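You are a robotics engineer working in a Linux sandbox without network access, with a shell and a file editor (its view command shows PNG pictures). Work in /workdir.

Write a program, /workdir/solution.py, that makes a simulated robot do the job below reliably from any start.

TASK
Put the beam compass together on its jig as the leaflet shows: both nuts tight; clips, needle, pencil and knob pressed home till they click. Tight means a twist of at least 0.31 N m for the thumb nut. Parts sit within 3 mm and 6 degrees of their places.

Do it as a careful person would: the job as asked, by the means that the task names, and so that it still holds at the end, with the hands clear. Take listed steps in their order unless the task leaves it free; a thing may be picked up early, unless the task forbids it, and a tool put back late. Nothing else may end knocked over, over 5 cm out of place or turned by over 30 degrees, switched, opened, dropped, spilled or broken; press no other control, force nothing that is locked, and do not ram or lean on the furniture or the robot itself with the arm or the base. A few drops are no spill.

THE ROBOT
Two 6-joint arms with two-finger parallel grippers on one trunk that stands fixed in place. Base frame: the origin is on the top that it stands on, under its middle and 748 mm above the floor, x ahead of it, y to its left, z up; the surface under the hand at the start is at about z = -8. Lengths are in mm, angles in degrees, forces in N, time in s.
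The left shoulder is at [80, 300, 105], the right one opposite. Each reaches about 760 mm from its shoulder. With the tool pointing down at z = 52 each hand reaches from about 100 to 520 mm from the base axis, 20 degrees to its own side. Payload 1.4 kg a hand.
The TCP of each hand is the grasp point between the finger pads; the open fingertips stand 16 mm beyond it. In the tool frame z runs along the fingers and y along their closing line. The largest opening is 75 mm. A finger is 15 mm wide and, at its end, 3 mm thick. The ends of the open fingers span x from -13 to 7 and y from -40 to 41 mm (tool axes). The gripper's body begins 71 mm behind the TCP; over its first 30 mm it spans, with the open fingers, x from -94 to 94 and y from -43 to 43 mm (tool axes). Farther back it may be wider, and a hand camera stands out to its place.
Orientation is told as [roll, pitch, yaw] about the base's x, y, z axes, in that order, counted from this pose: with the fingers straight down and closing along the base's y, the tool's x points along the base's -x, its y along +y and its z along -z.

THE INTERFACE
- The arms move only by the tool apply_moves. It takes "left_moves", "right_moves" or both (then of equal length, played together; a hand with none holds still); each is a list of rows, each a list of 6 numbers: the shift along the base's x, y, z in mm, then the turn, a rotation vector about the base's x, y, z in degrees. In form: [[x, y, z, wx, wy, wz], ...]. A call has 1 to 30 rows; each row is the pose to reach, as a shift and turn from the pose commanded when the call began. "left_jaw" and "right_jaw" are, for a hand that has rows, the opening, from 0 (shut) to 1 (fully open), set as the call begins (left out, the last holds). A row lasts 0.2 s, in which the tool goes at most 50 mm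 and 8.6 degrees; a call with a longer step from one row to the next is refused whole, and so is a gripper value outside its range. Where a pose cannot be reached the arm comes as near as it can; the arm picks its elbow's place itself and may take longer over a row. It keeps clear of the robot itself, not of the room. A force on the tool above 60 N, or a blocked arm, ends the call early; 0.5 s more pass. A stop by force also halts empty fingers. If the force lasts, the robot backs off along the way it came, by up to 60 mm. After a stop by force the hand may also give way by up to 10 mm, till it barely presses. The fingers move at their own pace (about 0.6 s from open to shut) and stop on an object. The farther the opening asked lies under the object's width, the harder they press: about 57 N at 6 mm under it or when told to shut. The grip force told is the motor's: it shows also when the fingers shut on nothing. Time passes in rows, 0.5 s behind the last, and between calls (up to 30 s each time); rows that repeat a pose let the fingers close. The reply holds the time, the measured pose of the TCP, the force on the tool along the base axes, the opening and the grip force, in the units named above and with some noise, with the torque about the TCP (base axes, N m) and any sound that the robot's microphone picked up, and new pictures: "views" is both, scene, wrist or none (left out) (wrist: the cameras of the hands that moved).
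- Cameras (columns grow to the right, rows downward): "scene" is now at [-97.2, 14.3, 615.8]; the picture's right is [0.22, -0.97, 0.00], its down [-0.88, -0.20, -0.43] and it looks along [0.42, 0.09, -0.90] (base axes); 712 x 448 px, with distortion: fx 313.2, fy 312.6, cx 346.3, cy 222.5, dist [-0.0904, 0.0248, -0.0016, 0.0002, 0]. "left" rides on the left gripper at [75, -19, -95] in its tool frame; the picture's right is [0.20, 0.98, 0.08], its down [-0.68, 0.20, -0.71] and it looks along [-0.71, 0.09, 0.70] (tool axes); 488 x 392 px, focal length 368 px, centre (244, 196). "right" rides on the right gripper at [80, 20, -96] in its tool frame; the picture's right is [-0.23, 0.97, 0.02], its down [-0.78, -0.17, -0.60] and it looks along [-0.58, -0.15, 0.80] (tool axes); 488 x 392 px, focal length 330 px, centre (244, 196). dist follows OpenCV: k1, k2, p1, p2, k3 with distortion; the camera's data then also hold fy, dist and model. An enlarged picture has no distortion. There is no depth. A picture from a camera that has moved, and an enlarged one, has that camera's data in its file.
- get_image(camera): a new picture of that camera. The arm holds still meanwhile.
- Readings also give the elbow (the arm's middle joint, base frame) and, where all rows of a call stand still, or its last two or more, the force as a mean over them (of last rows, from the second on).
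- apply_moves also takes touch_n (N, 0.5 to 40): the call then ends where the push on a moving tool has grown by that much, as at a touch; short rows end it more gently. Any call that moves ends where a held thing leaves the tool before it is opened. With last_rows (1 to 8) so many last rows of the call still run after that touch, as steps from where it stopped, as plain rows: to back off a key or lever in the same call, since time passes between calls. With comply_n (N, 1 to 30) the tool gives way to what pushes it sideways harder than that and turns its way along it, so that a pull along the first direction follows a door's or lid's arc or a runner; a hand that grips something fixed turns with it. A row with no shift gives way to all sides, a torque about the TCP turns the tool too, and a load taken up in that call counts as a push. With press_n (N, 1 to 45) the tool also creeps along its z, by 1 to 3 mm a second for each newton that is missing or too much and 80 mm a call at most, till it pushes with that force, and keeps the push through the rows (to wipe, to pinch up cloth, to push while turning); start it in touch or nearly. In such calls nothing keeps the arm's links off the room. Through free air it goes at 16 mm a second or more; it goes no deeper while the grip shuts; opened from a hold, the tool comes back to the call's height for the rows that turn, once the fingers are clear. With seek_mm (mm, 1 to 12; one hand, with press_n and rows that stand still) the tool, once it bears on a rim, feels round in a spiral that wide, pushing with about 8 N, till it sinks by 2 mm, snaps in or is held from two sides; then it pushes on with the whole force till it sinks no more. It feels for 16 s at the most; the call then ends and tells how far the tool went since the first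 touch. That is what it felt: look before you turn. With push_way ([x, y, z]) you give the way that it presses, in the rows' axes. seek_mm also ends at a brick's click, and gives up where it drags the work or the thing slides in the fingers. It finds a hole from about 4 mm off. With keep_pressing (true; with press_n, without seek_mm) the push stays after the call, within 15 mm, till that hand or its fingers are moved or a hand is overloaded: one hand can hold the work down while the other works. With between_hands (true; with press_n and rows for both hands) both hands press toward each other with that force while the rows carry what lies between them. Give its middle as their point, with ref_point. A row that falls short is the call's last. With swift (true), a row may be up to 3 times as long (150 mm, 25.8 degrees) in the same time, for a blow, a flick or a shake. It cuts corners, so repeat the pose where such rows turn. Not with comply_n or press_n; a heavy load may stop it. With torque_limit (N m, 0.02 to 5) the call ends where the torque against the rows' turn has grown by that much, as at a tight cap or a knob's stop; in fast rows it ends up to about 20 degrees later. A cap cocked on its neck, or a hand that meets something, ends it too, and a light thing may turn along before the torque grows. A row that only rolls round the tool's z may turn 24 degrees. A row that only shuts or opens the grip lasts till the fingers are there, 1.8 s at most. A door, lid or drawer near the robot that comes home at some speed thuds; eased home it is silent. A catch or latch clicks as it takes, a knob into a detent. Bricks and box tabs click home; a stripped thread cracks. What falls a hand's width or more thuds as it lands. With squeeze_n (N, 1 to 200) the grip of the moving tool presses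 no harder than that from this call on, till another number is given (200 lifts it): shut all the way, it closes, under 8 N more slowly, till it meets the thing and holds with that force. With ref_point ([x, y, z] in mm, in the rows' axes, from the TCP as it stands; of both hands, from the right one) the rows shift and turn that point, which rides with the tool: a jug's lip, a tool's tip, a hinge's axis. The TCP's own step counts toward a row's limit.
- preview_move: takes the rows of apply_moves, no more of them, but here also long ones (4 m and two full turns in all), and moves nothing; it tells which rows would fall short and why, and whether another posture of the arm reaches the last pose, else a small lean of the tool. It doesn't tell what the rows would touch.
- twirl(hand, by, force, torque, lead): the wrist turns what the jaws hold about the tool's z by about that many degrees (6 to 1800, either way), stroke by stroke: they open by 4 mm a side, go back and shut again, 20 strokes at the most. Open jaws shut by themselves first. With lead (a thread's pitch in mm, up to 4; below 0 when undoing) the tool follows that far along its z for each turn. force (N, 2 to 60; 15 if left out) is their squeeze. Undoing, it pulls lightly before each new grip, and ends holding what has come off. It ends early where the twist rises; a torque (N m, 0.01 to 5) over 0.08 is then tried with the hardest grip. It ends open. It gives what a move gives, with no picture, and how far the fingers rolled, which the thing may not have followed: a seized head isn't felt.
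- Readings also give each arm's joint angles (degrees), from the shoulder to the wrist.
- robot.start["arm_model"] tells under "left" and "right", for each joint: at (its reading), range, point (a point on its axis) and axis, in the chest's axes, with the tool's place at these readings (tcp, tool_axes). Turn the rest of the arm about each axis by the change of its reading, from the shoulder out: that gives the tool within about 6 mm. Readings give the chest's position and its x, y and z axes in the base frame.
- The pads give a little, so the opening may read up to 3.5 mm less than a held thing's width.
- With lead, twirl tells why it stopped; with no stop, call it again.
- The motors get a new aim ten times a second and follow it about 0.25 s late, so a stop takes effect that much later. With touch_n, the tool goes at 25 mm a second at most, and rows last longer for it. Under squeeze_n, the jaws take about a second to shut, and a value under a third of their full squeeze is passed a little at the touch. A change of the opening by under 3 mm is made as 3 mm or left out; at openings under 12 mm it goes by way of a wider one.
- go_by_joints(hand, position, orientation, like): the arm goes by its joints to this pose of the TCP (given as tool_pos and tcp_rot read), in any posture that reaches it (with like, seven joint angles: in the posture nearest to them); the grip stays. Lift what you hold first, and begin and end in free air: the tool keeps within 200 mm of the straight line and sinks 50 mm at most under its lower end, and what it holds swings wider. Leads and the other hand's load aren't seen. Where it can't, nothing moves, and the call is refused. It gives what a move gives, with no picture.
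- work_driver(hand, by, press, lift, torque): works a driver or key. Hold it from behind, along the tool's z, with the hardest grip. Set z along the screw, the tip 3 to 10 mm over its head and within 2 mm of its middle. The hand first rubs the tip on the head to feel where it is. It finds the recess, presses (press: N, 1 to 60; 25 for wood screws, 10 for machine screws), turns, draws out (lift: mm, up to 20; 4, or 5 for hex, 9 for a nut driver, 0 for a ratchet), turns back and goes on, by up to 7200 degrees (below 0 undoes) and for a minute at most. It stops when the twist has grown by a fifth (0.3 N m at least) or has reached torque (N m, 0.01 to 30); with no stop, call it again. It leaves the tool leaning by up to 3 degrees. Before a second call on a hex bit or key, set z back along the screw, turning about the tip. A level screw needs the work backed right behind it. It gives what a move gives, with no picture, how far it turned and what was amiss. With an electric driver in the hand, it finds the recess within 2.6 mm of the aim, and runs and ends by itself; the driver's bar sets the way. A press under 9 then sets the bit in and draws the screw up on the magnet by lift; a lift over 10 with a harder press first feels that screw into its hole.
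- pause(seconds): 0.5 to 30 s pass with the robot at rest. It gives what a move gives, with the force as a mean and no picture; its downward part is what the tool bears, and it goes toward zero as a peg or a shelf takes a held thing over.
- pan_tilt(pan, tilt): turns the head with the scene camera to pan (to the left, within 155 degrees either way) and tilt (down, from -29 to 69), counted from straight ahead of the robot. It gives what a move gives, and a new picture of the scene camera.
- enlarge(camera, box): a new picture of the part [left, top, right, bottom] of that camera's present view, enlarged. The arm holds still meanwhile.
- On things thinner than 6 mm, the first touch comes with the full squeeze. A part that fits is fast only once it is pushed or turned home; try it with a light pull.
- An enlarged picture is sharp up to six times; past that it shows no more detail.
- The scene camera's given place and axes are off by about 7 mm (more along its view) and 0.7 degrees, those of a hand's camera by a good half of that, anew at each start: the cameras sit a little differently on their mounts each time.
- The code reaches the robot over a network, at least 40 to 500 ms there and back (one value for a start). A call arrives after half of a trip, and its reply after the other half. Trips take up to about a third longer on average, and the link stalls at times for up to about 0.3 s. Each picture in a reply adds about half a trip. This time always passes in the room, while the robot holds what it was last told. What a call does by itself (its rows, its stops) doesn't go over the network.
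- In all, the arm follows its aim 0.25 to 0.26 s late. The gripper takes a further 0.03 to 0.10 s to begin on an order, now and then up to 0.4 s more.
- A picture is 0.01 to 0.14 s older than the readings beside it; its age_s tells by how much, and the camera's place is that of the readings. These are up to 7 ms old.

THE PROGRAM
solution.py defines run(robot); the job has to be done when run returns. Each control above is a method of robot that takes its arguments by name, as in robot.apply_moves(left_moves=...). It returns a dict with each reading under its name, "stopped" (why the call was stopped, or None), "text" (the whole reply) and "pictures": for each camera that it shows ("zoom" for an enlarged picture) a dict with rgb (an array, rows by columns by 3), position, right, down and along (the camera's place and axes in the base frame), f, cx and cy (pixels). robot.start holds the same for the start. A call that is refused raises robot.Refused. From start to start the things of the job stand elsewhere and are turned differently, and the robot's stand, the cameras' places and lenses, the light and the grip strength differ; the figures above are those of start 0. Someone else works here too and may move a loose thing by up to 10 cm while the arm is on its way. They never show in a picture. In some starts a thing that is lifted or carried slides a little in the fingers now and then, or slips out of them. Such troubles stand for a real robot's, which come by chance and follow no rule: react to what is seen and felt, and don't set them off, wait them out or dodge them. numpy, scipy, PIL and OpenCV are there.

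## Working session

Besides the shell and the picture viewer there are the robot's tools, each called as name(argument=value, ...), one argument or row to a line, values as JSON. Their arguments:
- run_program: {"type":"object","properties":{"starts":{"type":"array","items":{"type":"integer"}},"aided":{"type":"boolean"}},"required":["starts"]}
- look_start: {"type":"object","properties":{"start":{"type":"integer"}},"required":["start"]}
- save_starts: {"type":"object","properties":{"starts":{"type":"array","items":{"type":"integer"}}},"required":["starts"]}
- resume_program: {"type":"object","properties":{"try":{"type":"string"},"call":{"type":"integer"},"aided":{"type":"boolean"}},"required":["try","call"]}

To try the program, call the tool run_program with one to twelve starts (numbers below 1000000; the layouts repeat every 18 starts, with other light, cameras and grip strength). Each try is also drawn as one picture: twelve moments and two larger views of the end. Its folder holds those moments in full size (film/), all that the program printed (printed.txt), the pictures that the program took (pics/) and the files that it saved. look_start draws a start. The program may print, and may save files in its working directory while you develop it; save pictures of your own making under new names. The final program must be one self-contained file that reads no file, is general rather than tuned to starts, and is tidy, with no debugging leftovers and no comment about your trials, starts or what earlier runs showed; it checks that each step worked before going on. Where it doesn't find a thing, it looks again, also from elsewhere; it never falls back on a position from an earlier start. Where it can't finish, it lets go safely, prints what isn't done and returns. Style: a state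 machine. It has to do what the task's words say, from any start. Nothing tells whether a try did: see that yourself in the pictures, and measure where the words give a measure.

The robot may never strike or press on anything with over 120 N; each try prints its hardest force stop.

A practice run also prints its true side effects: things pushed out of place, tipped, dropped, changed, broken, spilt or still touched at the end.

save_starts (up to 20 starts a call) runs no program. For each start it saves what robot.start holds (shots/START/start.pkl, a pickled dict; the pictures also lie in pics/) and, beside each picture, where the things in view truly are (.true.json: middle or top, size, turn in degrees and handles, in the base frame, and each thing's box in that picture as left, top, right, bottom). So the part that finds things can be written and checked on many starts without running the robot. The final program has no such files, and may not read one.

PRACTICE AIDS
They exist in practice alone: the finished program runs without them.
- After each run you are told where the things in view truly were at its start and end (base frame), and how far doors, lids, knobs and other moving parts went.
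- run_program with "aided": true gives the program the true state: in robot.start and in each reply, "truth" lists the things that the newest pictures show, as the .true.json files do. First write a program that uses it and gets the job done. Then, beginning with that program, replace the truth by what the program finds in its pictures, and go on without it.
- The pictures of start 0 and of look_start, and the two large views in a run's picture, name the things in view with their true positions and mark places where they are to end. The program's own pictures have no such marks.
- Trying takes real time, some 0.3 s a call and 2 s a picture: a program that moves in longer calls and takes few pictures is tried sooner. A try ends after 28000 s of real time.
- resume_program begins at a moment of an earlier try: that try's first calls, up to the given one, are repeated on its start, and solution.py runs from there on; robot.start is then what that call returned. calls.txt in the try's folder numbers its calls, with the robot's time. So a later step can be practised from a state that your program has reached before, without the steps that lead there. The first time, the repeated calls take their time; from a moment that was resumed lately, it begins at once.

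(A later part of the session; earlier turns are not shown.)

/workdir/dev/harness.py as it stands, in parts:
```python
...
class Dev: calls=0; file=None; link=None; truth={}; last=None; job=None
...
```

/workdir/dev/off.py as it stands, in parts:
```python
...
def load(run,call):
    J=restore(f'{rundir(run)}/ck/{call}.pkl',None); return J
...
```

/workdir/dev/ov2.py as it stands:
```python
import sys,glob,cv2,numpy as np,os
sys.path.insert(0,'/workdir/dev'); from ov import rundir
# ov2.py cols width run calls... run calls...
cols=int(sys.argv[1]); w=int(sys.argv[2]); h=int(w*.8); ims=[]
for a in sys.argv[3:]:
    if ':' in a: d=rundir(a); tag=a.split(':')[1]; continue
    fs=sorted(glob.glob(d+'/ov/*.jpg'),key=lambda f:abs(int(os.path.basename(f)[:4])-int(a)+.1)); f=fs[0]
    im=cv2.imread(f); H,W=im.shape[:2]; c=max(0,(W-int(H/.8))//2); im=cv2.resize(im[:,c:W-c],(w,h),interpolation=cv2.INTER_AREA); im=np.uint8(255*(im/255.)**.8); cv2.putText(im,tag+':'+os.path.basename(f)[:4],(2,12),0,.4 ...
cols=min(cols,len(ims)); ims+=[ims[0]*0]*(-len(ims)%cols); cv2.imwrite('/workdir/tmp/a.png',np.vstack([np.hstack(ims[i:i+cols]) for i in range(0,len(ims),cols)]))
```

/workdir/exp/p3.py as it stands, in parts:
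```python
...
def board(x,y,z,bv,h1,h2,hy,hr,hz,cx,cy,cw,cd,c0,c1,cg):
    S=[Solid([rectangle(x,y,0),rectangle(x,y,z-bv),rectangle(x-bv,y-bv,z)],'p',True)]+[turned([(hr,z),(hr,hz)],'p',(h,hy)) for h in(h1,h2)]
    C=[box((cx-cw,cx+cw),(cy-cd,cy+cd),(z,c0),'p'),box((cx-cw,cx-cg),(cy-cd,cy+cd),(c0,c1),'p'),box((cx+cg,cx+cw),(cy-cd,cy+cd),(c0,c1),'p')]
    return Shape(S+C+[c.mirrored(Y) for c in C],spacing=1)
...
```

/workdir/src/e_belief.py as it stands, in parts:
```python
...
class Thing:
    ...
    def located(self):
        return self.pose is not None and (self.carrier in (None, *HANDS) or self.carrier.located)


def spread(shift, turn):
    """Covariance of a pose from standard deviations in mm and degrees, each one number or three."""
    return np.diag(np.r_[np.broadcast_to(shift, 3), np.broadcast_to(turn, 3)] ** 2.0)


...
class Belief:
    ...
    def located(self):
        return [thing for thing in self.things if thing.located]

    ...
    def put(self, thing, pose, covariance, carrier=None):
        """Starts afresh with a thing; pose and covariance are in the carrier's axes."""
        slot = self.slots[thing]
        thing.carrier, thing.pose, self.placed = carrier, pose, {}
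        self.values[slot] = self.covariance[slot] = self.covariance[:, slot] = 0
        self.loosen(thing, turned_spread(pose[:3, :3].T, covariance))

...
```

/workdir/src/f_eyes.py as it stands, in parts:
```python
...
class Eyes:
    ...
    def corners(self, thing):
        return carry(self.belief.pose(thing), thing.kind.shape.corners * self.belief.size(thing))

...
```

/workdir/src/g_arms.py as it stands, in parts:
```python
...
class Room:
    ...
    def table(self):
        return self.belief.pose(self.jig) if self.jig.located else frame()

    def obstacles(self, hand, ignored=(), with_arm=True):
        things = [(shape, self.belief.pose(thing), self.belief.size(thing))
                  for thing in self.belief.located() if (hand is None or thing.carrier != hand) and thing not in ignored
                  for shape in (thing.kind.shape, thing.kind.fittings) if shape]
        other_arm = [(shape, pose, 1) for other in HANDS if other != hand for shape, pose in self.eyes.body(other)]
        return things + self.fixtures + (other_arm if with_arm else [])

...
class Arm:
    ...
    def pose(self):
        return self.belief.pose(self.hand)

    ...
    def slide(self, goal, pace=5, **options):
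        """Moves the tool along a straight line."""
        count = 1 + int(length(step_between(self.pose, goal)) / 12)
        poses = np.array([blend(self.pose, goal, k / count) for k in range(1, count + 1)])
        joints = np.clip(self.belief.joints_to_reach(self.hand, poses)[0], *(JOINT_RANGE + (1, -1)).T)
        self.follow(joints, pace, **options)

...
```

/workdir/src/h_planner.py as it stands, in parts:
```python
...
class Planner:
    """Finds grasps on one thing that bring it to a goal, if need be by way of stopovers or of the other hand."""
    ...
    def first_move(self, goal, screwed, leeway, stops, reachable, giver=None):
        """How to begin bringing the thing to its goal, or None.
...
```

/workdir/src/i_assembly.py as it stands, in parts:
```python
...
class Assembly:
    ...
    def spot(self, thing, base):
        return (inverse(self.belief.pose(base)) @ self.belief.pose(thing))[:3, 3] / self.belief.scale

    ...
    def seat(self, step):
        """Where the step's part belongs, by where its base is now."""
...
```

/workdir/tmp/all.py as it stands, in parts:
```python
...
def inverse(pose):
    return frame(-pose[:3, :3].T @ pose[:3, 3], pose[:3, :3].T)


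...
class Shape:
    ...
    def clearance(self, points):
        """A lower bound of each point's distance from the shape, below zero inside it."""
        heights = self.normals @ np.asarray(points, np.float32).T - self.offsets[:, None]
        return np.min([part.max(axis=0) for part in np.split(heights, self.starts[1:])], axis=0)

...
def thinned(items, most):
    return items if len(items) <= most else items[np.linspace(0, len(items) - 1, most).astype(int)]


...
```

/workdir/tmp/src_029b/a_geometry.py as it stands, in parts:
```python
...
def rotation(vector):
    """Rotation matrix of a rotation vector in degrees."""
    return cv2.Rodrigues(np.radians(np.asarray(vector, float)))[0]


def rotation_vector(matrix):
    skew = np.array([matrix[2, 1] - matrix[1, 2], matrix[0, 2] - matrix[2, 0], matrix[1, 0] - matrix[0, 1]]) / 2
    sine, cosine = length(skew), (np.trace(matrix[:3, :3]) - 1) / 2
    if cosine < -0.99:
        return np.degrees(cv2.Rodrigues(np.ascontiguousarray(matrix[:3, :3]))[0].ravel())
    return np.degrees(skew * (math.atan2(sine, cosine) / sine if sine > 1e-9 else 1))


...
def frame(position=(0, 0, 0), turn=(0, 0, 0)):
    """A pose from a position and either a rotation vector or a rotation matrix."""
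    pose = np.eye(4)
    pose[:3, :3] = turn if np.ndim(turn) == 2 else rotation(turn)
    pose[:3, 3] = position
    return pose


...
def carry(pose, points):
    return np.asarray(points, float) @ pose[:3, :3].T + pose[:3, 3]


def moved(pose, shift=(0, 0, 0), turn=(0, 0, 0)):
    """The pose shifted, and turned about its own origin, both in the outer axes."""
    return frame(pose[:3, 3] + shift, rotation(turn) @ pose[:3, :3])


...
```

```bash
cd /workdir && cat dev/off.py; cat > exp/sl.py <<'E'
exec(open('/workdir/dev/off.py').read())
r,c=sys.argv[1].split('@')
J=load(r,int(c)); B=J.belief
def yaw(p): return round(math.degrees(math.atan2(p[1,0],p[0,0])),1)
for n in('jig','leaflet','beam board','head board','needle','pencil','clip 1','clip 2','knob'):
    t=J.things[n]
    if t.located: p=B.pose(t); print(n,p[:3,3].round(),yaw(p), (inverse(B.pose(J.things['beam board']))@p)[:3,3].round())
for n in('jig','leaflet','beam board'):
    c=J.eyes.corners(J.things[n]); c=c[c[:,2]<c[:,2].min()+4]; print(n,np.unique(c.round(),axis=0).tolist())
print(J.todo[0], J.assembly.seat(J.todo[0])[:3,3].round())
print({k[0] for k in Dev.truth})
for k,v in Dev.truth.items():
    if 'leaf' in k[0] or 'stand' in k[0]: print(v)
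E
python3 exp/sl.py 049:191@741; python3 dev/ov2.py 2 700 049:191 738 749 756 757
```

```text
# exec this: loads src and harness, gives load(run,call)
import glob,os,sys,types
os.chdir('/workdir/tmp')
for f in sorted(glob.glob('/workdir/src/*.py'))+['/workdir/dev/harness.py']: exec(compile(open(f).read(),f,'exec'))
sys.path.insert(0,'/workdir/dev'); from ov import rundir
def load(run,call):
    J=restore(f'{rundir(run)}/ck/{call}.pkl',None); return J
def picfile(r,n):
    d=rundir(r); C=[int(l.split()[0]) for l in open(d+'/calls.txt') if 'enlarge' in l]; P=sorted(int(f.split('_')[0]) for f in os.listdir(d+'/pics') if f.endswith('zoom.png'))
    return f'{d}/pics/{P[C.index(n)-len(C)]:03d}_zoom' if n in C else None
def picture(J,r,n,cam):
    import json
    f=picfile(r,n)
    if not f: return None
    d=json.load(open(f+'.json')); d['rgb']=cv2.imread(f+'.png')[...,::-1].copy()
    if cam!='scene' and length(np.array(d['position'])-(J.link.tool(cam)@J.eyes.mount[cam])[:3,3])>3: return None
    return Picture(cam,d,J.eyes.white[cam],camera_pose(d) if cam=='scene' else J.eyes.mount[cam])
def at(r,n,cam):
    """The job from the last checkpoint, with the hand put where picture n was taken."""
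    import json
    J=load(r,max(c for c in(int(f[:-4]) for f in os.listdir(rundir(r)+'/ck')) if c<=max(n,0)) if n>60 else sorted(int(f[:-4]) for f in os.listdir(rundir(r)+'/ck'))[1]); f=picfile(r,n)
    d=json.load(open(f+'.json')); d['rgb']=cv2.imread(f+'.png')[...,::-1].copy()
    for h in HANDS: J.belief.read_joints(h,joints_for(h,camera_pose(d)@inverse(J.eyes.mount[h]))[0] if h==cam else PARKED[h])
    return J,Picture(cam,d,J.eyes.white[cam],camera_pose(d) if cam=='scene' else J.eyes.mount[cam])
jig [287.  24.  -3.] -97.9 [-257.  -51.   -4.]
leaflet [581. -35. 121.] -96.5 [-245.  249.  120.]
beam board [ 297. -238.   -1.] -98.9 [0. 0. 0.]
head board [330. 302.  -3.] 91.4 [-538.  -51.   -6.]
needle [ 183. -170.    9.] -8.0 [ -49. -123.   10.]
pencil [ 176. -223.    7.] -6.7 [   4. -122.    8.]
clip 1 [271. -93.  81.] -98.2 [-139.  -49.   81.]
clip 2 [ 169. -125.   17.] 81.4 [ -91. -144.   18.]
knob [ 335. -175.    6.] -68.8 [-67.  28.   7.]
jig [[192.0, -123.0, 3.0], [236.0, 191.0, 3.0], [306.0, -138.0, 3.0], [350.0, 175.0, 3.0]]
leaflet [[483.0, -235.0, -8.0], [486.0, -236.0, -10.0], [531.0, 183.0, -8.0], [533.0, 182.0, -9.0]]
beam board [[136.0, -293.0, -1.0], [161.0, -136.0, 1.0], [434.0, -339.0, -1.0], [458.0, -183.0, 1.0]]
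Step(part='needle', base='jig', seat=(np.float64(227.7166433324797), np.float64(2.50963279026233), np.float64(12.897239603903934)), depth=0, entry=0, play=(), fastening='slide', taper=0) [ 256. -214.   10.]
{'flag', 'pencil head', 'compass needle', 'head board', 'laundry tray', 'white t-shirt', 'beam board', 'compass jig', 'compass leaflet', 'thumb nut', 'needle head', 'end clip', 'holder pencil', 'wooden knob', 'compass beam', 'pressure pad'}
{'name': 'compass leaflet', 'centre': [589.0, -40.0, 132.0], 'size': [420.0, 193.0, 265.0], 'yaw': -96.0, 'tilt': 0, 'foot_top_z': [-1.0, 265.0], 'call': 724}
```

View /workdir/tmp/a.png

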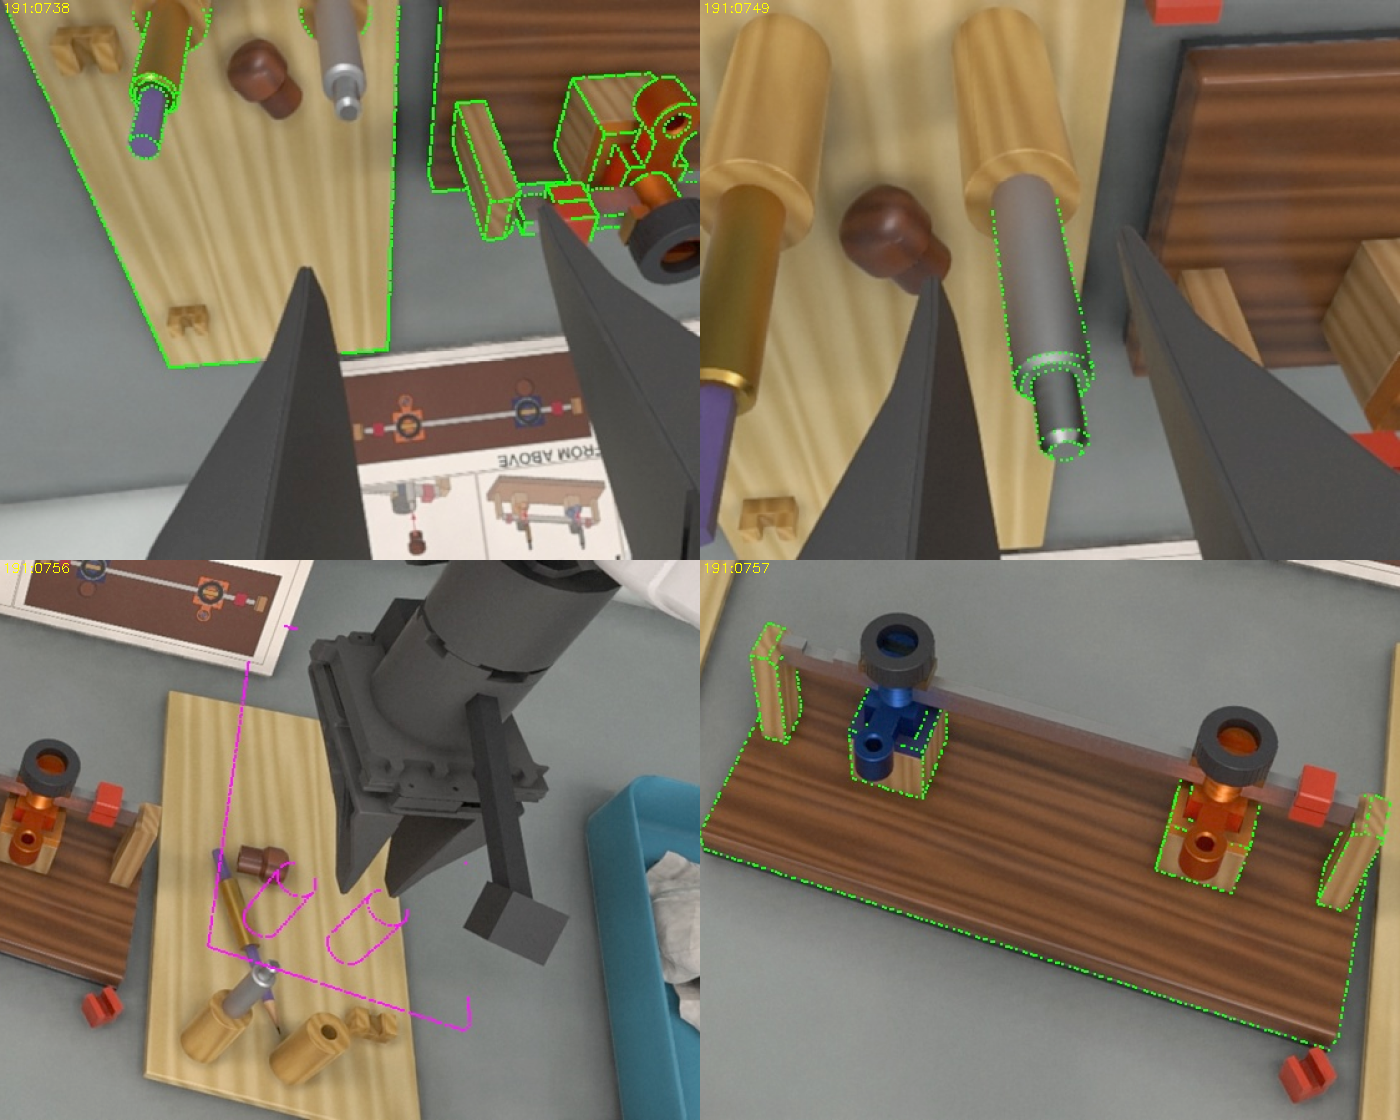

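```bash
cd /workdir && for f in runs/0[345]*/log.txt; do if grep -q 'slide cost' $f; then r=$(dirname $f); s=${r##*start}; echo "$r L$((s%18)) $(grep -c 'slide cost' $f) $(tail -1 $r/printed.txt | cut -c1-60)"; grep -E 'see scene beam board|PLAN clip 2|PLAN clip 1|slide cost|CHECKPOINT take (needle|pencil)' $f | sed -E 's/\[[^]]*\]//g' | cut -c1-90 | awk '{k=$3$4$5$6$7; if(k!=p)print "    "$0; p=k}' | head -24; fi; done
```

```text
runs/046_start149 L5 4 The compass is assembled.
    902 1330s PLAN clip 2 left set_down cost 37.2 open 42 lean 41/30 cpu 3.4
    912 1348s PLAN needle right slide cost 1.9 open 32 lean 8/8 cpu 0.6
    914 1348s CHECKPOINT take needle cpu 6
    931 1378s    see scene beam board True  d 25.0mm 3.0deg
    940 1391s PLAN clip 2 right set_down cost 19.3 open 39 lean 39/37 cpu 3.8
    960 1420s    see scene beam board True  d 0.8mm 0.1deg
    969 1438s PLAN clip 2 left set_down cost 25.1 open 32 lean 37/38 cpu 5.1
    1002 1484s    see scene beam board True  d 2.1mm 0.2deg
    1011 1498s PLAN clip 2 right set_down cost 27.1 open 39 lean 29/45 cpu 3.6
    1038 1534s    see scene beam board True  d 1.2mm 0.1deg
    1046 1539s PLAN clip 2 right insert cost 1.5 open 35 lean 16/15 cpu 1.0
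    1089 1596s PLAN clip 2 left insert cost 6.7 open 26 lean 24/0 cpu 0.5
    1113 1631s PLAN clip 2 right insert cost 2.1 open 35 lean 30/0 cpu 0.7
    1128 1651s PLAN needle right slide cost 1.9 open 32 lean 7/7 cpu 0.4
    1130 1651s CHECKPOINT take needle cpu 38
    1146 1678s    see scene beam board True  d 9.4mm 3.4deg
    1156 1683s CHECKPOINT take needle cpu 39
    1245 1826s CHECKPOINT take pencil cpu 47
runs/047_start172 L10 4 The compass is assembled.
    15 14s    see scene beam board True  d 12.4mm 3.6deg
    96 174s CHECKPOINT take pencil cpu 28
    112 199s    see scene beam board True  d 2.3mm 0.2deg
    141 233s CHECKPOINT take needle cpu 32
    157 256s    see scene beam board True  d 0.7mm 0.1deg
    183 291s CHECKPOINT take needle head cpu 35
    239 358s CHECKPOINT take pencil head cpu 38
    665 1136s PLAN clip 1 right set_down cost 32.3 open 35 lean 0/0 cpu 10.0
    690 1176s    see scene beam board True  d 1.8mm 0.3deg
    698 1194s PLAN clip 1 right set_down cost 31.9 open 39 lean 0/0 cpu 8.2
    717 1222s    see scene beam board True  d 0.5mm 0.1deg
    726 1243s PLAN clip 1 right set_down cost 34.8 open 35 lean 23/23 cpu 9.7
    730 1243s    see scene beam board True  d 0.4mm 0.3deg
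    738 1259s PLAN pencil right slide cost 0.5 open 31 lean 8/8 cpu 0.7
    740 1259s CHECKPOINT take pencil cpu 105
    755 1290s    see scene beam board True  d 15.9mm 1.6deg
    764 1309s PLAN clip 1 right set_down cost 32.6 open 39 lean 0/0 cpu 10.0
    786 1344s    see scene beam board True  d 0.6mm 0.0deg
    794 1360s PLAN clip 1 right set_down cost 31.6 open 39 lean 0/0 cpu 7.3
    813 1387s    see scene beam board True  d 0.6mm 0.0deg
    821 1403s PLAN clip 1 right set_down cost 34.9 open 35 lean 18/0 cpu 8.1
    857 1459s    see scene beam board None  d 0.0mm 0.0deg
    870 1490s PLAN clip 1 left insert cost 18.2 open 35 lean 30/60 cpu 7.8
    939 1590s PLAN clip 1 right insert cost 7.3 open 26 lean 23/0 cpu 0.5
runs/047_start176 L14 6 crashed
    15 13s    see scene beam board True  d 19.1mm 1.0deg
    120 181s CHECKPOINT take needle cpu 33
    142 214s    see scene beam board True  d 3.4mm 0.2deg
    171 248s CHECKPOINT take needle head cpu 37
    219 303s CHECKPOINT take pencil head cpu 40
    673 1104s PLAN clip 1 right set_down cost 41.2 open 42 lean 23/22 cpu 11.3
    685 1130s PLAN needle right slide cost 13.0 open 31 lean 7/7 cpu 0.3
    687 1130s CHECKPOINT take needle cpu 95
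    702 1160s    see scene beam board True  d 19.3mm 1.8deg
    721 1190s PLAN clip 1 right set_down cost 63.3 open 39 lean 45/45 cpu 8.7
    730 1204s    see scene beam board True  d 0.4mm 0.2deg
    762 1248s PLAN clip 1 right set_down cost 60.5 open 39 lean 45/45 cpu 8.0
    772 1264s    see scene beam board True  d 0.0mm 0.2deg
    1125 1758s PLAN clip 1 right set_down cost 8.2 open 33 lean 27/8 cpu 9.6
    1157 1799s    see scene beam board True  d 0.4mm 0.0deg
    1251 1937s PLAN clip 1 right set_down cost 24.3 open 39 lean 45/30 cpu 10.2
    1288 1998s    see scene beam board True  d 0.8mm 0.1deg
    1299 2017s PLAN clip 1 left insert cost 1.5 open 35 lean 15/15 cpu 1.1
    1338 2074s PLAN clip 1 right insert cost 7.6 open 26 lean 30/0 cpu 0.7
    1378 2132s PLAN clip 1 left insert cost 1.4 open 35 lean 23/0 cpu 0.7
    1392 2152s PLAN needle right slide cost 14.5 open 24 lean 8/8 cpu 0.2
    1394 2152s CHECKPOINT take needle cpu 299
    1408 2179s    see scene beam board True  d 9.5mm 0.6deg
    1426 2202s PLAN clip 2 right set_down cost 56.9 open 35 lean 45/45 cpu 6.2
runs/049_start191 L11 4 The compass is assembled.
    17 22s    see scene beam board True  d 10.3mm 3.9deg
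    126 218s CHECKPOINT take needle head cpu 34
    173 274s CHECKPOINT take pencil head cpu 37
    596 1022s PLAN clip 1 right set_down cost 22.3 open 37 lean 15/15 cpu 6.5
    629 1067s PLAN clip 1 right insert cost 14.3 open 37 lean 38/53 cpu 1.0
    693 1162s PLAN clip 1 left insert cost 2.2 open 26 lean 23/0 cpu 0.4
    711 1191s PLAN clip 1 right insert cost 2.7 open 37 lean 30/0 cpu 0.6
    727 1234s PLAN clip 2 left set_down cost 52.4 open 32 lean 53/37 cpu 15.5
    739 1265s PLAN needle right slide cost 1.6 open 33 lean 8/8 cpu 0.5
    741 1265s CHECKPOINT take needle cpu 105
    756 1297s    see scene beam board False   d 0.0mm 0.0deg
    781 1355s PLAN clip 2 right set_down cost 46.4 open 44 lean 52/37 cpu 17.4
    806 1417s    see scene beam board False   d 0.0mm 0.0deg
    824 1434s    see scene beam board True  d 10.7mm 2.2deg
    905 1558s PLAN clip 2 left insert cost 6.7 open 41 lean 158/15 cpu 4.4
    909 1579s PLAN clip 2 right set_down cost 57.6 open 41 lean 15/15 cpu 11.1
    933 1625s    see scene beam board True   d 5.1mm 2.5deg
    942 1648s PLAN clip 2 right set_down cost 42.3 open 37 lean 52/37 cpu 11.6
    970 1697s    see scene beam board True  d 1.3mm 0.0deg
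    979 1713s PLAN clip 2 left insert cost 16.3 open 37 lean 37/53 cpu 0.9
    1045 1814s PLAN clip 2 right insert cost 7.0 open 26 lean 21/0 cpu 0.5
    1067 1848s PLAN clip 2 left insert cost 1.7 open 37 lean 24/0 cpu 0.5
    1083 1872s PLAN needle right slide cost 1.3 open 33 lean 7/7 cpu 0.4
    1085 1872s CHECKPOINT take needle cpu 228
runs/049_start194 L14 2 crashed
    18 28s    see scene beam board True  d 3.7mm 3.4deg
    125 267s CHECKPOINT take needle head cpu 26
    169 331s CHECKPOINT take pencil head cpu 29
    627 1262s PLAN clip 1 left set_down cost 20.5 open 42 lean 31/45 cpu 10.7
    663 1332s PLAN clip 1 right insert cost 0.9 open 35 lean 16/15 cpu 1.0
    705 1401s PLAN clip 1 left insert cost 7.5 open 26 lean 32/0 cpu 0.4
    745 1467s PLAN clip 1 right insert cost 2.0 open 35 lean 28/0 cpu 0.6
    759 1502s PLAN clip 2 right set_down cost 42.0 open 35 lean 23/15 cpu 10.9
    771 1520s PLAN pencil right slide cost 2.3 open 31 lean 8/7 cpu 0.4
    773 1520s CHECKPOINT take pencil cpu 106
    788 1556s    see scene beam board True  d 10.4mm 0.3deg
```

```bash
cd /workdir && cat src/a_geometry.py | sed -n 1,100p; cat > exp/sl2.py <<'E'
exec(open('/workdir/dev/off.py').read())
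r,c=sys.argv[1].split('@')
J=load(r,int(c)); B=J.belief; A=J.assembly; board=A.board; B0=B.pose(board).copy(); s=B.scale
step=J.todo[1]; part=J.things[step.part]
print(r,'pin',J.todo[0].part,'part',A.spot(part,board).round(),'jig',A.spot(J.jig,board).round(),'leaflet',A.spot(J.things['leaflet'],board).round(),'board',B0[:3,3].round())
riders={t:inverse(B0)@B.pose(t) for t in B.located() if t.kind.grips and t.carrier is None and np.all(np.abs(A.spot(t,board)[:2])<(75,142))}
print([t.name for t in riders])
obst=J.room.obstacles(None,[board,*riders],with_arm=False)
rim=thinned(board.kind.shape.points[board.kind.shape.points[:,2]<9],200)*s
def dragged(tip,way,n=8):
    pose=frame(); out=[]
    for _ in range(n):
        r=pose[:3,:3]@tip*(1,1,0); v=way/n; w=np.cross(r,v)/(85**2+r@r)
        pose=moved(pose,v-np.cross(w,r),np.degrees(w)); out.append(pose)
    return out
tip=A.spot(J.things[J.todo[0].part],board)*s
def cost(P):
    B.put(board,P,spread(1,1))
    for t,p in riders.items(): B.put(t,P@p,spread(1,1))
    m=Planner(J.room,part,step.lift).first_move(A.seat(step),False,2,0,lambda *a:True)
    return m and (m.hand,round(m.cost,1))
print('now',cost(B0), 'straight',round(math.degrees(math.atan2(-tip[0],-tip[1]))))
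for ang in (0,20,35,50,70):
    P=dragged(tip,rotation(-Z*ang)@Y*80)
    def gap(p):
        q=carry(B0@p,rim); q[:,2]=J.room.table()[2,3]+8
        return min(sh.clearance(carry(inverse(po),q)/sz).min()*sz for sh,po,sz in obst)
    g=np.array([gap(p) for p in P]); n=np.argmax(np.r_[g,-1]<2)
    print(ang,g.round(),'len',n*10,'turn',round(rotation_vector(P[n-1][:3,:3])[2]),cost(B0@P[n-1]) if n else None,flush=True)
E
(python3 exp/sl2.py 049:191@741; python3 exp/sl2.py 046:149@914;  python3 exp/sl2.py 049:194@773) > tmp/o1.txt 2>&1 & (python3 exp/sl2.py 047:172@740; python3 exp/sl2.py 047:176@687) > tmp/o2.txt 2>&1; wait; cat tmp/o1.txt tmp/o2.txt
```

```text
import contextlib
import itertools
import math
import re
from dataclasses import dataclass, field
from enum import Enum
from functools import lru_cache

import cv2
import numpy as np

cv2.setNumThreads(1)


# --------------------------------------------------------------------------- poses

X, Y, Z = np.eye(3)


def unit(v):
    v = np.asarray(v, float)
    return v / np.maximum(np.linalg.norm(v, axis=-1, keepdims=True), 1e-12)


def length(v):
    return float(np.linalg.norm(v))


def angle_between(a, b):
    return math.degrees(math.acos(np.clip(unit(a) @ unit(b), -1, 1)))


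def rotation(vector):
    """Rotation matrix of a rotation vector in degrees."""
    return cv2.Rodrigues(np.radians(np.asarray(vector, float)))[0]


def rotation_vector(matrix):
    skew = np.array([matrix[2, 1] - matrix[1, 2], matrix[0, 2] - matrix[2, 0], matrix[1, 0] - matrix[0, 1]]) / 2
    sine, cosine = length(skew), (np.trace(matrix[:3, :3]) - 1) / 2
    if cosine < -0.99:
        return np.degrees(cv2.Rodrigues(np.ascontiguousarray(matrix[:3, :3]))[0].ravel())
    return np.degrees(skew * (math.atan2(sine, cosine) / sine if sine > 1e-9 else 1))


def turn_onto(a, b):
    """The shortest turn, as a rotation vector, that takes direction a to direction b."""
    axis = np.cross(a, b)
    if length(axis) < 1e-9:
        axis = np.cross(a, X if abs(a[0]) < 0.9 * length(a) else Y)
    return unit(axis) * angle_between(a, b)


def frame(position=(0, 0, 0), turn=(0, 0, 0)):
    """A pose from a position and either a rotation vector or a rotation matrix."""
    pose = np.eye(4)
    pose[:3, :3] = turn if np.ndim(turn) == 2 else rotation(turn)
    pose[:3, 3] = position
    return pose


def inverse(pose):
    return frame(-pose[:3, :3].T @ pose[:3, 3], pose[:3, :3].T)


def carry(pose, points):
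    return np.asarray(points, float) @ pose[:3, :3].T + pose[:3, 3]


def moved(pose, shift=(0, 0, 0), turn=(0, 0, 0)):
    """The pose shifted, and turned about its own origin, both in the outer axes."""
    return frame(pose[:3, 3] + shift, rotation(turn) @ pose[:3, :3])


def step_between(start, goal):
    """Shift and turn (six numbers) that take one pose to another."""
    return np.r_[goal[:3, 3] - start[:3, 3], rotation_vector(goal[:3, :3] @ start[:3, :3].T)]


def blend(start, goal, share):
    step = step_between(start, goal) * share
    return moved(start, step[:3], step[3:])


# --------------------------------------------------------------------------- arm kinematics

HANDS = ("left", "right")
ARM_FOOT = {"left": np.array([60.0, 300.0, 105.0]), "right": np.array([60.0, -300.0, 105.0])}
LINKS = np.array([[0, 0, 0], [20, 0, 0], [0, 0, 264], [245, 0, 60], [0, 0, -74], [0, 0, 0]], float)
JOINT_AXES = (2, 1, 1, 1, 0, 2)
JOINT_RANGE = np.array([[-145, 145], [-88, 118], [-88, 85], [-178, -2], [-88, 88], [-118, 118]], float)
FINGERS_DOWN = np.diag([-1.0, 1.0, -1.0])
WRIST_TO_TOOL = frame((-44, 0, -166.3), FINGERS_DOWN)


def link_frames(hand, joints):
    """Frames of the six links and of the tool, (..., 7, 4, 4), for joint angles (..., 6)."""
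    joints = np.radians(joints)
    steps = np.zeros(joints.shape + (4, 4)) + np.eye(4)
    steps[..., :3, 3] = LINKS
049:191 pin needle part [ -86. -136.   17.] jig [-243.  -48.   -4.] leaflet [-232.  236.  113.] board [ 297. -238.   -1.]
['pencil', 'needle', 'knob']
now ('left', np.float64(52.5)) straight 22
0 [ 4.  6.  7. -1.  0.  2. -1. -0.] len 30 turn -4 ('left', np.float64(52.5))
20 [ 8. 11.  9.  1.  0. -1. -1.  2.] len 30 turn 0 ('left', np.float64(52.5))
35 [10. 16. 13.  6. -1.  1. -1.  3.] len 40 turn 3 ('left', np.float64(52.5))
50 [12. 20. 17. 12.  7.  2. -1. -1.] len 50 turn 8 ('left', np.float64(52.5))
70 [14. 23. 23. 20. 17. 15. 12. 10.] len 80 turn 20 ('left', np.float64(52.5))
046:149 pin needle part [  -6. -157.   13.] jig [-280.  -21.   -5.] leaflet [-259.  277.  130.] board [ 315. -268.  -11.]
['pencil', 'needle', 'knob']
now None straight 22
0 [ 8. 14.  5.  0.  4.  8. 12. 16.] len 30 turn -4 ('right', np.float64(19.2))
20 [ 7. 14.  7. -1. -1.  2.  4.  7.] len 30 turn 0 ('right', np.float64(19.2))
35 [ 7. 13. 11.  5. -1. -0. -1. -1.] len 40 turn 3 ('right', np.float64(19.2))
50 [ 6. 10. 14. 10.  7.  3. -1. -1.] len 60 turn 10 ('right', np.float64(19.2))
70 [ 3.  7.  7.  8. 11. 16. 15. 16.] len 80 turn 21 ('right', np.float64(16.9))
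049:194 pin pencil part [ -46. -142.   17.] jig [-264.  -12.   -1.] leaflet [-230.  303.  141.] board [ 262. -222.   -5.]
['pencil']
now ('right', np.float64(39.9)) straight 22
0 [ 1.  2. 10. 17. 17.  8. -0. -0.] len 0 turn -11 None
20 [ 1.  3. 11. 16. 19. 11.  3.  1.] len 0 turn -1 None
35 [ 1.  1.  7. 13. 18. 15.  8.  2.] len 0 turn 7 None
50 [ 1.  1.  1.  6. 11. 21. 17. 11.] len 0 turn 14 None
70 [ 1.  1.  1.  1. 11. 21. 29. 26.] len 0 turn 21 None
047:172 pin pencil part [  43. -105.   13.] jig [-304.  -48.   -6.] leaflet [-297.  276.  131.] board [ 368. -206.   -6.]
['pencil', 'needle', 'clip 1']
now ('right', np.float64(49.3)) straight -2
0 [ 9. 18. 14.  5. -1. -1. -1.  1.] len 40 turn 0 ('right', np.float64(49.3))
20 [ 9. 15. 18. 12.  5.  0. -0. -1.] len 50 turn 7 ('right', np.float64(49.2))
35 [ 6. 13. 17. 18. 14. 10.  6.  4.] len 80 turn 18 ('right', np.float64(49.0))
50 [ 5.  9. 11. 12. 17. 21. 20. 18.] len 80 turn 23 ('right', np.float64(50.0))
70 [ 2.  3.  2. -0.  2.  5. 13. 21.] len 0 turn 26 None
047:176 pin needle part [ -27. -139.   14.] jig [-264.  -11.   -5.] leaflet [-234.  319.  133.] board [ 262. -220.   -4.]
['pencil', 'needle', 'clip 1', 'clip 2']
now ('left', np.float64(53.6)) straight -2
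0 [23. 23. 25. 33. 25. 17.  9.  1.] len 70 turn 1 ('right', np.float64(40.4))
20 [25. 29. 31. 34. 27. 20. 14.  7.] len 80 turn 12 None
35 [27. 32. 36. 37. 31. 25. 20. 15.] len 80 turn 18 None
50 [29. 35. 36. 37. 38. 34. 30. 24.] len 80 turn 23 None
70 [30. 31. 31. 31. 31. 31. 32. 32.] len 80 turn 26 ('right', np.float64(53.6))
```

```bash
cd /workdir && cat src/e_belief.py
```

```text
# --------------------------------------------------------------------------- where everything is believed to be

LINK_MASSES = ((1, 1.47, (0, 0, 132)), (2, 0.98, (122, 0, 54)), (3, 0.47, (0, 0, -55)), (4, 0.4, (0, 0, 0)),
               (5, 0.7, (0, 0, -75)))
BACKLASH = np.array([0.14, 0.02, 0.02, 0.05, 0.07, 0.1])
JOINT_PLAY = np.array([0.08, 0.05, 0.06, 0.1, 0.12, 0.16])


@dataclass(eq=False)
class Thing:
    """A thing's pose counts from its carrier: a hand, another thing, or with none the base frame.

    While it has no pose, the search for it begins at the hint."""
    name: str
    kind: Kind
    carrier: object = None
    pose: np.ndarray = None
    hint: np.ndarray = field(default_factory=lambda: 320 * X)

    @property
    def located(self):
        return self.pose is not None and (self.carrier in (None, *HANDS) or self.carrier.located)


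def spread(shift, turn):
    """Covariance of a pose from standard deviations in mm and degrees, each one number or three."""
    return np.diag(np.r_[np.broadcast_to(shift, 3), np.broadcast_to(turn, 3)] ** 2.0)


def twists(pose):
    """Maps a small shift and turn in the pose's own axes to the same motion about the base frame's origin."""
    axes, matrix = pose[:3, :3], np.zeros((6, 6))
    matrix[:3, :3] = matrix[3:, 3:] = axes
    matrix[:3, 3:] = np.radians(np.cross(pose[:3, 3], axes.T).T)
    return matrix


def joint_loads(hand, joints):
    """The torque of the arm's weight about each joint, in N m."""
    frames, loads = link_frames(hand, joints), np.zeros(np.shape(joints))
    axes = joint_axes(frames)
    for link, mass, middle in LINK_MASSES:
        lever = (frames[..., link, :3, :] @ (*middle, 1))[..., None, :] - frames[..., :6, :3, 3]
        torques = 0.00981 * mass * (axes[..., 1] * lever[..., 0] - axes[..., 0] * lever[..., 1])
        loads[..., :link + 1] += torques[..., :link + 1]
    return loads


def turned_spread(axes, covariance):
    both = np.kron(np.eye(2), axes)
    return both @ covariance @ both.T


class Belief:
    """One Kalman filter over the kit's size, the errors of the arms and cameras, and the poses of all things."""

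    def __init__(self, things):
        self.things, self.slots, self.joints, self.links, self.placed = things, {}, {}, {}, {}
        unknowns = [("scale", [0.045], 1), ("scene", [5, 5, 9, 0.6, 0.6, 0.6], 0)]
        for hand in HANDS:
            unknowns += [((hand, "foot"), [5, 5, 5, 0.8, 0.8, 0.1], 0), ((hand, "joints"), [1.5, 1.5, 2, 3, 2, 3], 0),
                         ((hand, "sag"), [0, 0.06, 0.08, 0.3, 0.4, 0], [0, 0.05, 0.1, 0.2, 0.7, 0]),
                         ((hand, "play"), JOINT_PLAY, 0), ((hand, "camera"), [2.6, 2.6, 4.6, 0.35, 0.35, 0.35], 0)]
        for thing in things:
            unknowns += [(thing, np.ones(6), 0), ((thing, "size"), [0.001 + 0.08 / thing.kind.shape.radius], 0)]
        self.values = np.concatenate([np.broadcast_to(value, len(sigma)) for _, sigma, value in unknowns]) * 1.0
        self.covariance = np.diag(np.concatenate([sigma for _, sigma, _ in unknowns]) ** 2)
        for (name, sigma, _), end in zip(unknowns, np.cumsum([len(sigma) for _, sigma, _ in unknowns])):
            self.slots[name] = slice(end - len(sigma), end)
        self.first_values, self.first_covariance = self.values.copy(), self.covariance.copy()

    @property
    def scale(self):
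        return self.values[0]

    def size(self, thing):
        return (self.scale if thing.kind.scaled else 1) + self.values[self.slots[thing, "size"].start]

    def located(self):
        return [thing for thing in self.things if thing.located]

    def loosen(self, name, covariance):
        self.covariance[self.slots[name], self.slots[name]] += covariance

    def freedom(self, thing, shift, turn):
        """Covariance of a thing's unseen motion, in its own axes.

        One that rests hardly tilts or rises, and a flat one in the jaws only slides along them."""
        if thing.carrier not in HANDS:
            shift = np.multiply(shift, (1, 1, 0.3 if thing.carrier is None and thing.kind.stubby else 1))
            return turned_spread(self.pose(thing)[:3, :3].T, spread(shift, (0.2 * turn, 0.2 * turn, turn)))
        if thing.kind.flat:
            return turned_spread(thing.pose[:3, :3].T, spread((shift, 0.05, shift), (0.05, turn, 0.05)))
        return spread(shift, turn)

    def stir(self, thing, shift, turn):
        self.loosen(thing, self.freedom(thing, shift, turn))

    def forget(self, owner, *names):
        for slot in (self.slots[owner, name] for name in names):
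            self.values[slot], self.placed = self.first_values[slot], {}
            self.covariance[slot], self.covariance[:, slot] = self.first_covariance[slot], self.first_covariance[:, slot]

    def doubt_errors(self, hand, share):
        """Takes back some trust in what has been learnt about an arm."""
        for name in ("foot", "joints", "sag"):
            slot = self.slots[hand, name]
            self.loosen((hand, name), share ** 2 * self.first_covariance[slot, slot])

    def read_joints(self, hand, joints):
        """Takes new joint readings. The farther the arm went, the more of its small errors are forgotten."""
        travel = np.abs(joints - self.joints.get(hand, joints))
        self.joints[hand], self.placed = joints, {}
        self.links[hand] = np.clip(self.links.get(hand, joints), joints - BACKLASH, joints + BACKLASH)
        slot, kept = self.slots[hand, "play"], 0.95 * np.exp(-travel / 0.7 - travel.max() / 30)
        self.values[slot] *= kept
        self.covariance[slot] *= kept[:, None]
        self.covariance[:, slot] *= kept
        self.loosen((hand, "play"), np.diag((1 - kept ** 2) * JOINT_PLAY ** 2))
        self.loosen((hand, "joints"), np.diag(travel * 0.006 ** 2))
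        self.loosen((hand, "foot"), spread(0.02, 0.001) * travel.max())

    def corrected(self, pose, slopes, name):
        """A pose with one of the filter's corrections applied, and its twist per unit of each unknown."""
        slot, slopes = self.slots[name], slopes + np.zeros((6, len(self.values)))
        pose = pose @ frame(self.values[slot][:3], self.values[slot][3:])
        slopes[:, slot] = twists(pose)
        return pose, slopes

    def joint_errors(self, hand, joints):
        offset, sag, play = (self.values[self.slots[hand, name]] for name in ("joints", "sag", "play"))
        return offset + sag * joint_loads(hand, joints) + play

    def footing(self, hand):
        """The motion that takes an arm from where it is meant to stand to where it does, with slopes."""
        foot, slopes = self.corrected(frame(ARM_FOOT[hand]), 0, (hand, "foot"))
        return foot @ frame(-ARM_FOOT[hand]), slopes

    def frames(self, hand, joints):
        """The true frames of the links and the tool at these joint readings."""
        return self.footing(hand)[0] @ link_frames(hand, joints + self.joint_errors(hand, joints))

    def true_tool(self, hand, joints):
        frames, slopes = self.frames(hand, joints), self.footing(hand)[1]
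        for name, factor in (("joints", 1), ("play", 1), ("sag", joint_loads(hand, joints))):
            slopes[:, self.slots[hand, name]] = joint_slopes(frames, 0) * factor
        return frames[6], slopes

    def place(self, what):
        """Pose and slopes of a hand's tool or of a thing."""
        if what not in self.placed:
            if what is None:
                self.placed[what] = np.eye(4), np.zeros((6, len(self.values)))
            elif what in HANDS:
                self.placed[what] = self.true_tool(what, self.links[what])
            else:
                pose, slopes = self.place(what.carrier)
                self.placed[what] = self.corrected(pose @ what.pose, slopes, what)
        return self.placed[what]

    def pose(self, what):
        return self.place(what)[0]

    def camera(self, name, mount):
        """Pose and slopes of a camera; its mount is the pose that is read, on the tool or in the base frame."""
        if name == "scene":
            return self.corrected(mount, 0, name)
        pose, slopes = self.place(name)
        return self.corrected(pose @ mount, slopes, (name, "camera"))

    def joints_to_reach(self, hand, goals):
        """The joint readings at which the tool truly stands at the goals, and how far they are from their limits."""
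        joints, stretch = joints_for(hand, inverse(self.footing(hand)[0]) @ goals)
        joints = joints - self.joint_errors(hand, joints - self.values[self.slots[hand, "joints"]])
        margins = np.minimum(joints - JOINT_RANGE[:, 0], JOINT_RANGE[:, 1] - joints).min(axis=-1)
        return joints, np.minimum(margins, stretch / 2)

    def put(self, thing, pose, covariance, carrier=None):
        """Starts afresh with a thing; pose and covariance are in the carrier's axes."""
        slot = self.slots[thing]
        thing.carrier, thing.pose, self.placed = carrier, pose, {}
        self.values[slot] = self.covariance[slot] = self.covariance[:, slot] = 0
        self.loosen(thing, turned_spread(pose[:3, :3].T, covariance))

    def lose(self, thing):
        if thing.located:
            thing.hint = self.pose(thing)[:3, 3]
        thing.carrier = thing.pose = None
        self.forget(thing, "size")

    def hand_over(self, thing, carrier):
        """Lets a thing ride with another carrier from now on."""
        (pose, slopes), (base, base_slopes) = self.place(thing), self.place(carrier)
        change = np.eye(len(self.values))
        change[self.slots[thing]] = np.linalg.solve(twists(pose), slopes - base_slopes)
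        self.covariance = change @ self.covariance @ change.T
        self.values[self.slots[thing]] = 0
        thing.carrier, thing.pose, self.placed = carrier, inverse(base) @ pose, {}

    def relative(self, viewer, what):
        """A thing or tool as seen from a viewer's pose and slopes, in units of its nominal size, with slopes."""
        (eye, eye_slopes), (pose, slopes) = viewer, self.place(what)
        seen = inverse(eye) @ pose
        slopes = np.linalg.solve(twists(frame(pose[:3, 3], eye[:3, :3])), slopes - eye_slopes)
        if what not in HANDS:
            size = self.size(what)
            seen[:3, 3] /= size
            slopes[:3, self.slots[what, "size"].start] -= seen[:3, 3]
            slopes[:3, self.slots["scale"].start] -= seen[:3, 3] * what.kind.scaled
            slopes[:3] /= size
        return seen, slopes

    def doubt(self, slopes):
        return slopes @ self.covariance @ slopes.T

    def absorb(self, predict, pose, information, pull=np.zeros(6)):
        """Takes in a measured pose; predict gives that pose, with slopes, by the present values."""
        soften = np.linalg.inv(np.eye(6) + information @ spread(0.05, 0.03))
        information, pull, before = soften @ information, soften @ pull, self.values
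        for _ in range(3):
            seen, slopes = predict()
            gain = self.covariance @ slopes.T @ np.linalg.inv(np.eye(6) + information @ self.doubt(slopes))
            news = step_between(seen, pose) + slopes @ (self.values - before)
            values = before + gain @ (information @ news + pull)
            change, self.values, self.placed = np.abs(values - self.values).max(), values, {}
            if change < 0.5:
                break
        self.covariance = self.covariance - gain @ information @ slopes @ self.covariance
        self.covariance = (self.covariance + self.covariance.T) / 2
        for thing in self.located():
            slot = self.slots[thing]
            thing.pose = thing.pose @ frame(self.values[slot][:3], self.values[slot][3:])
            self.values[slot] = 0
```

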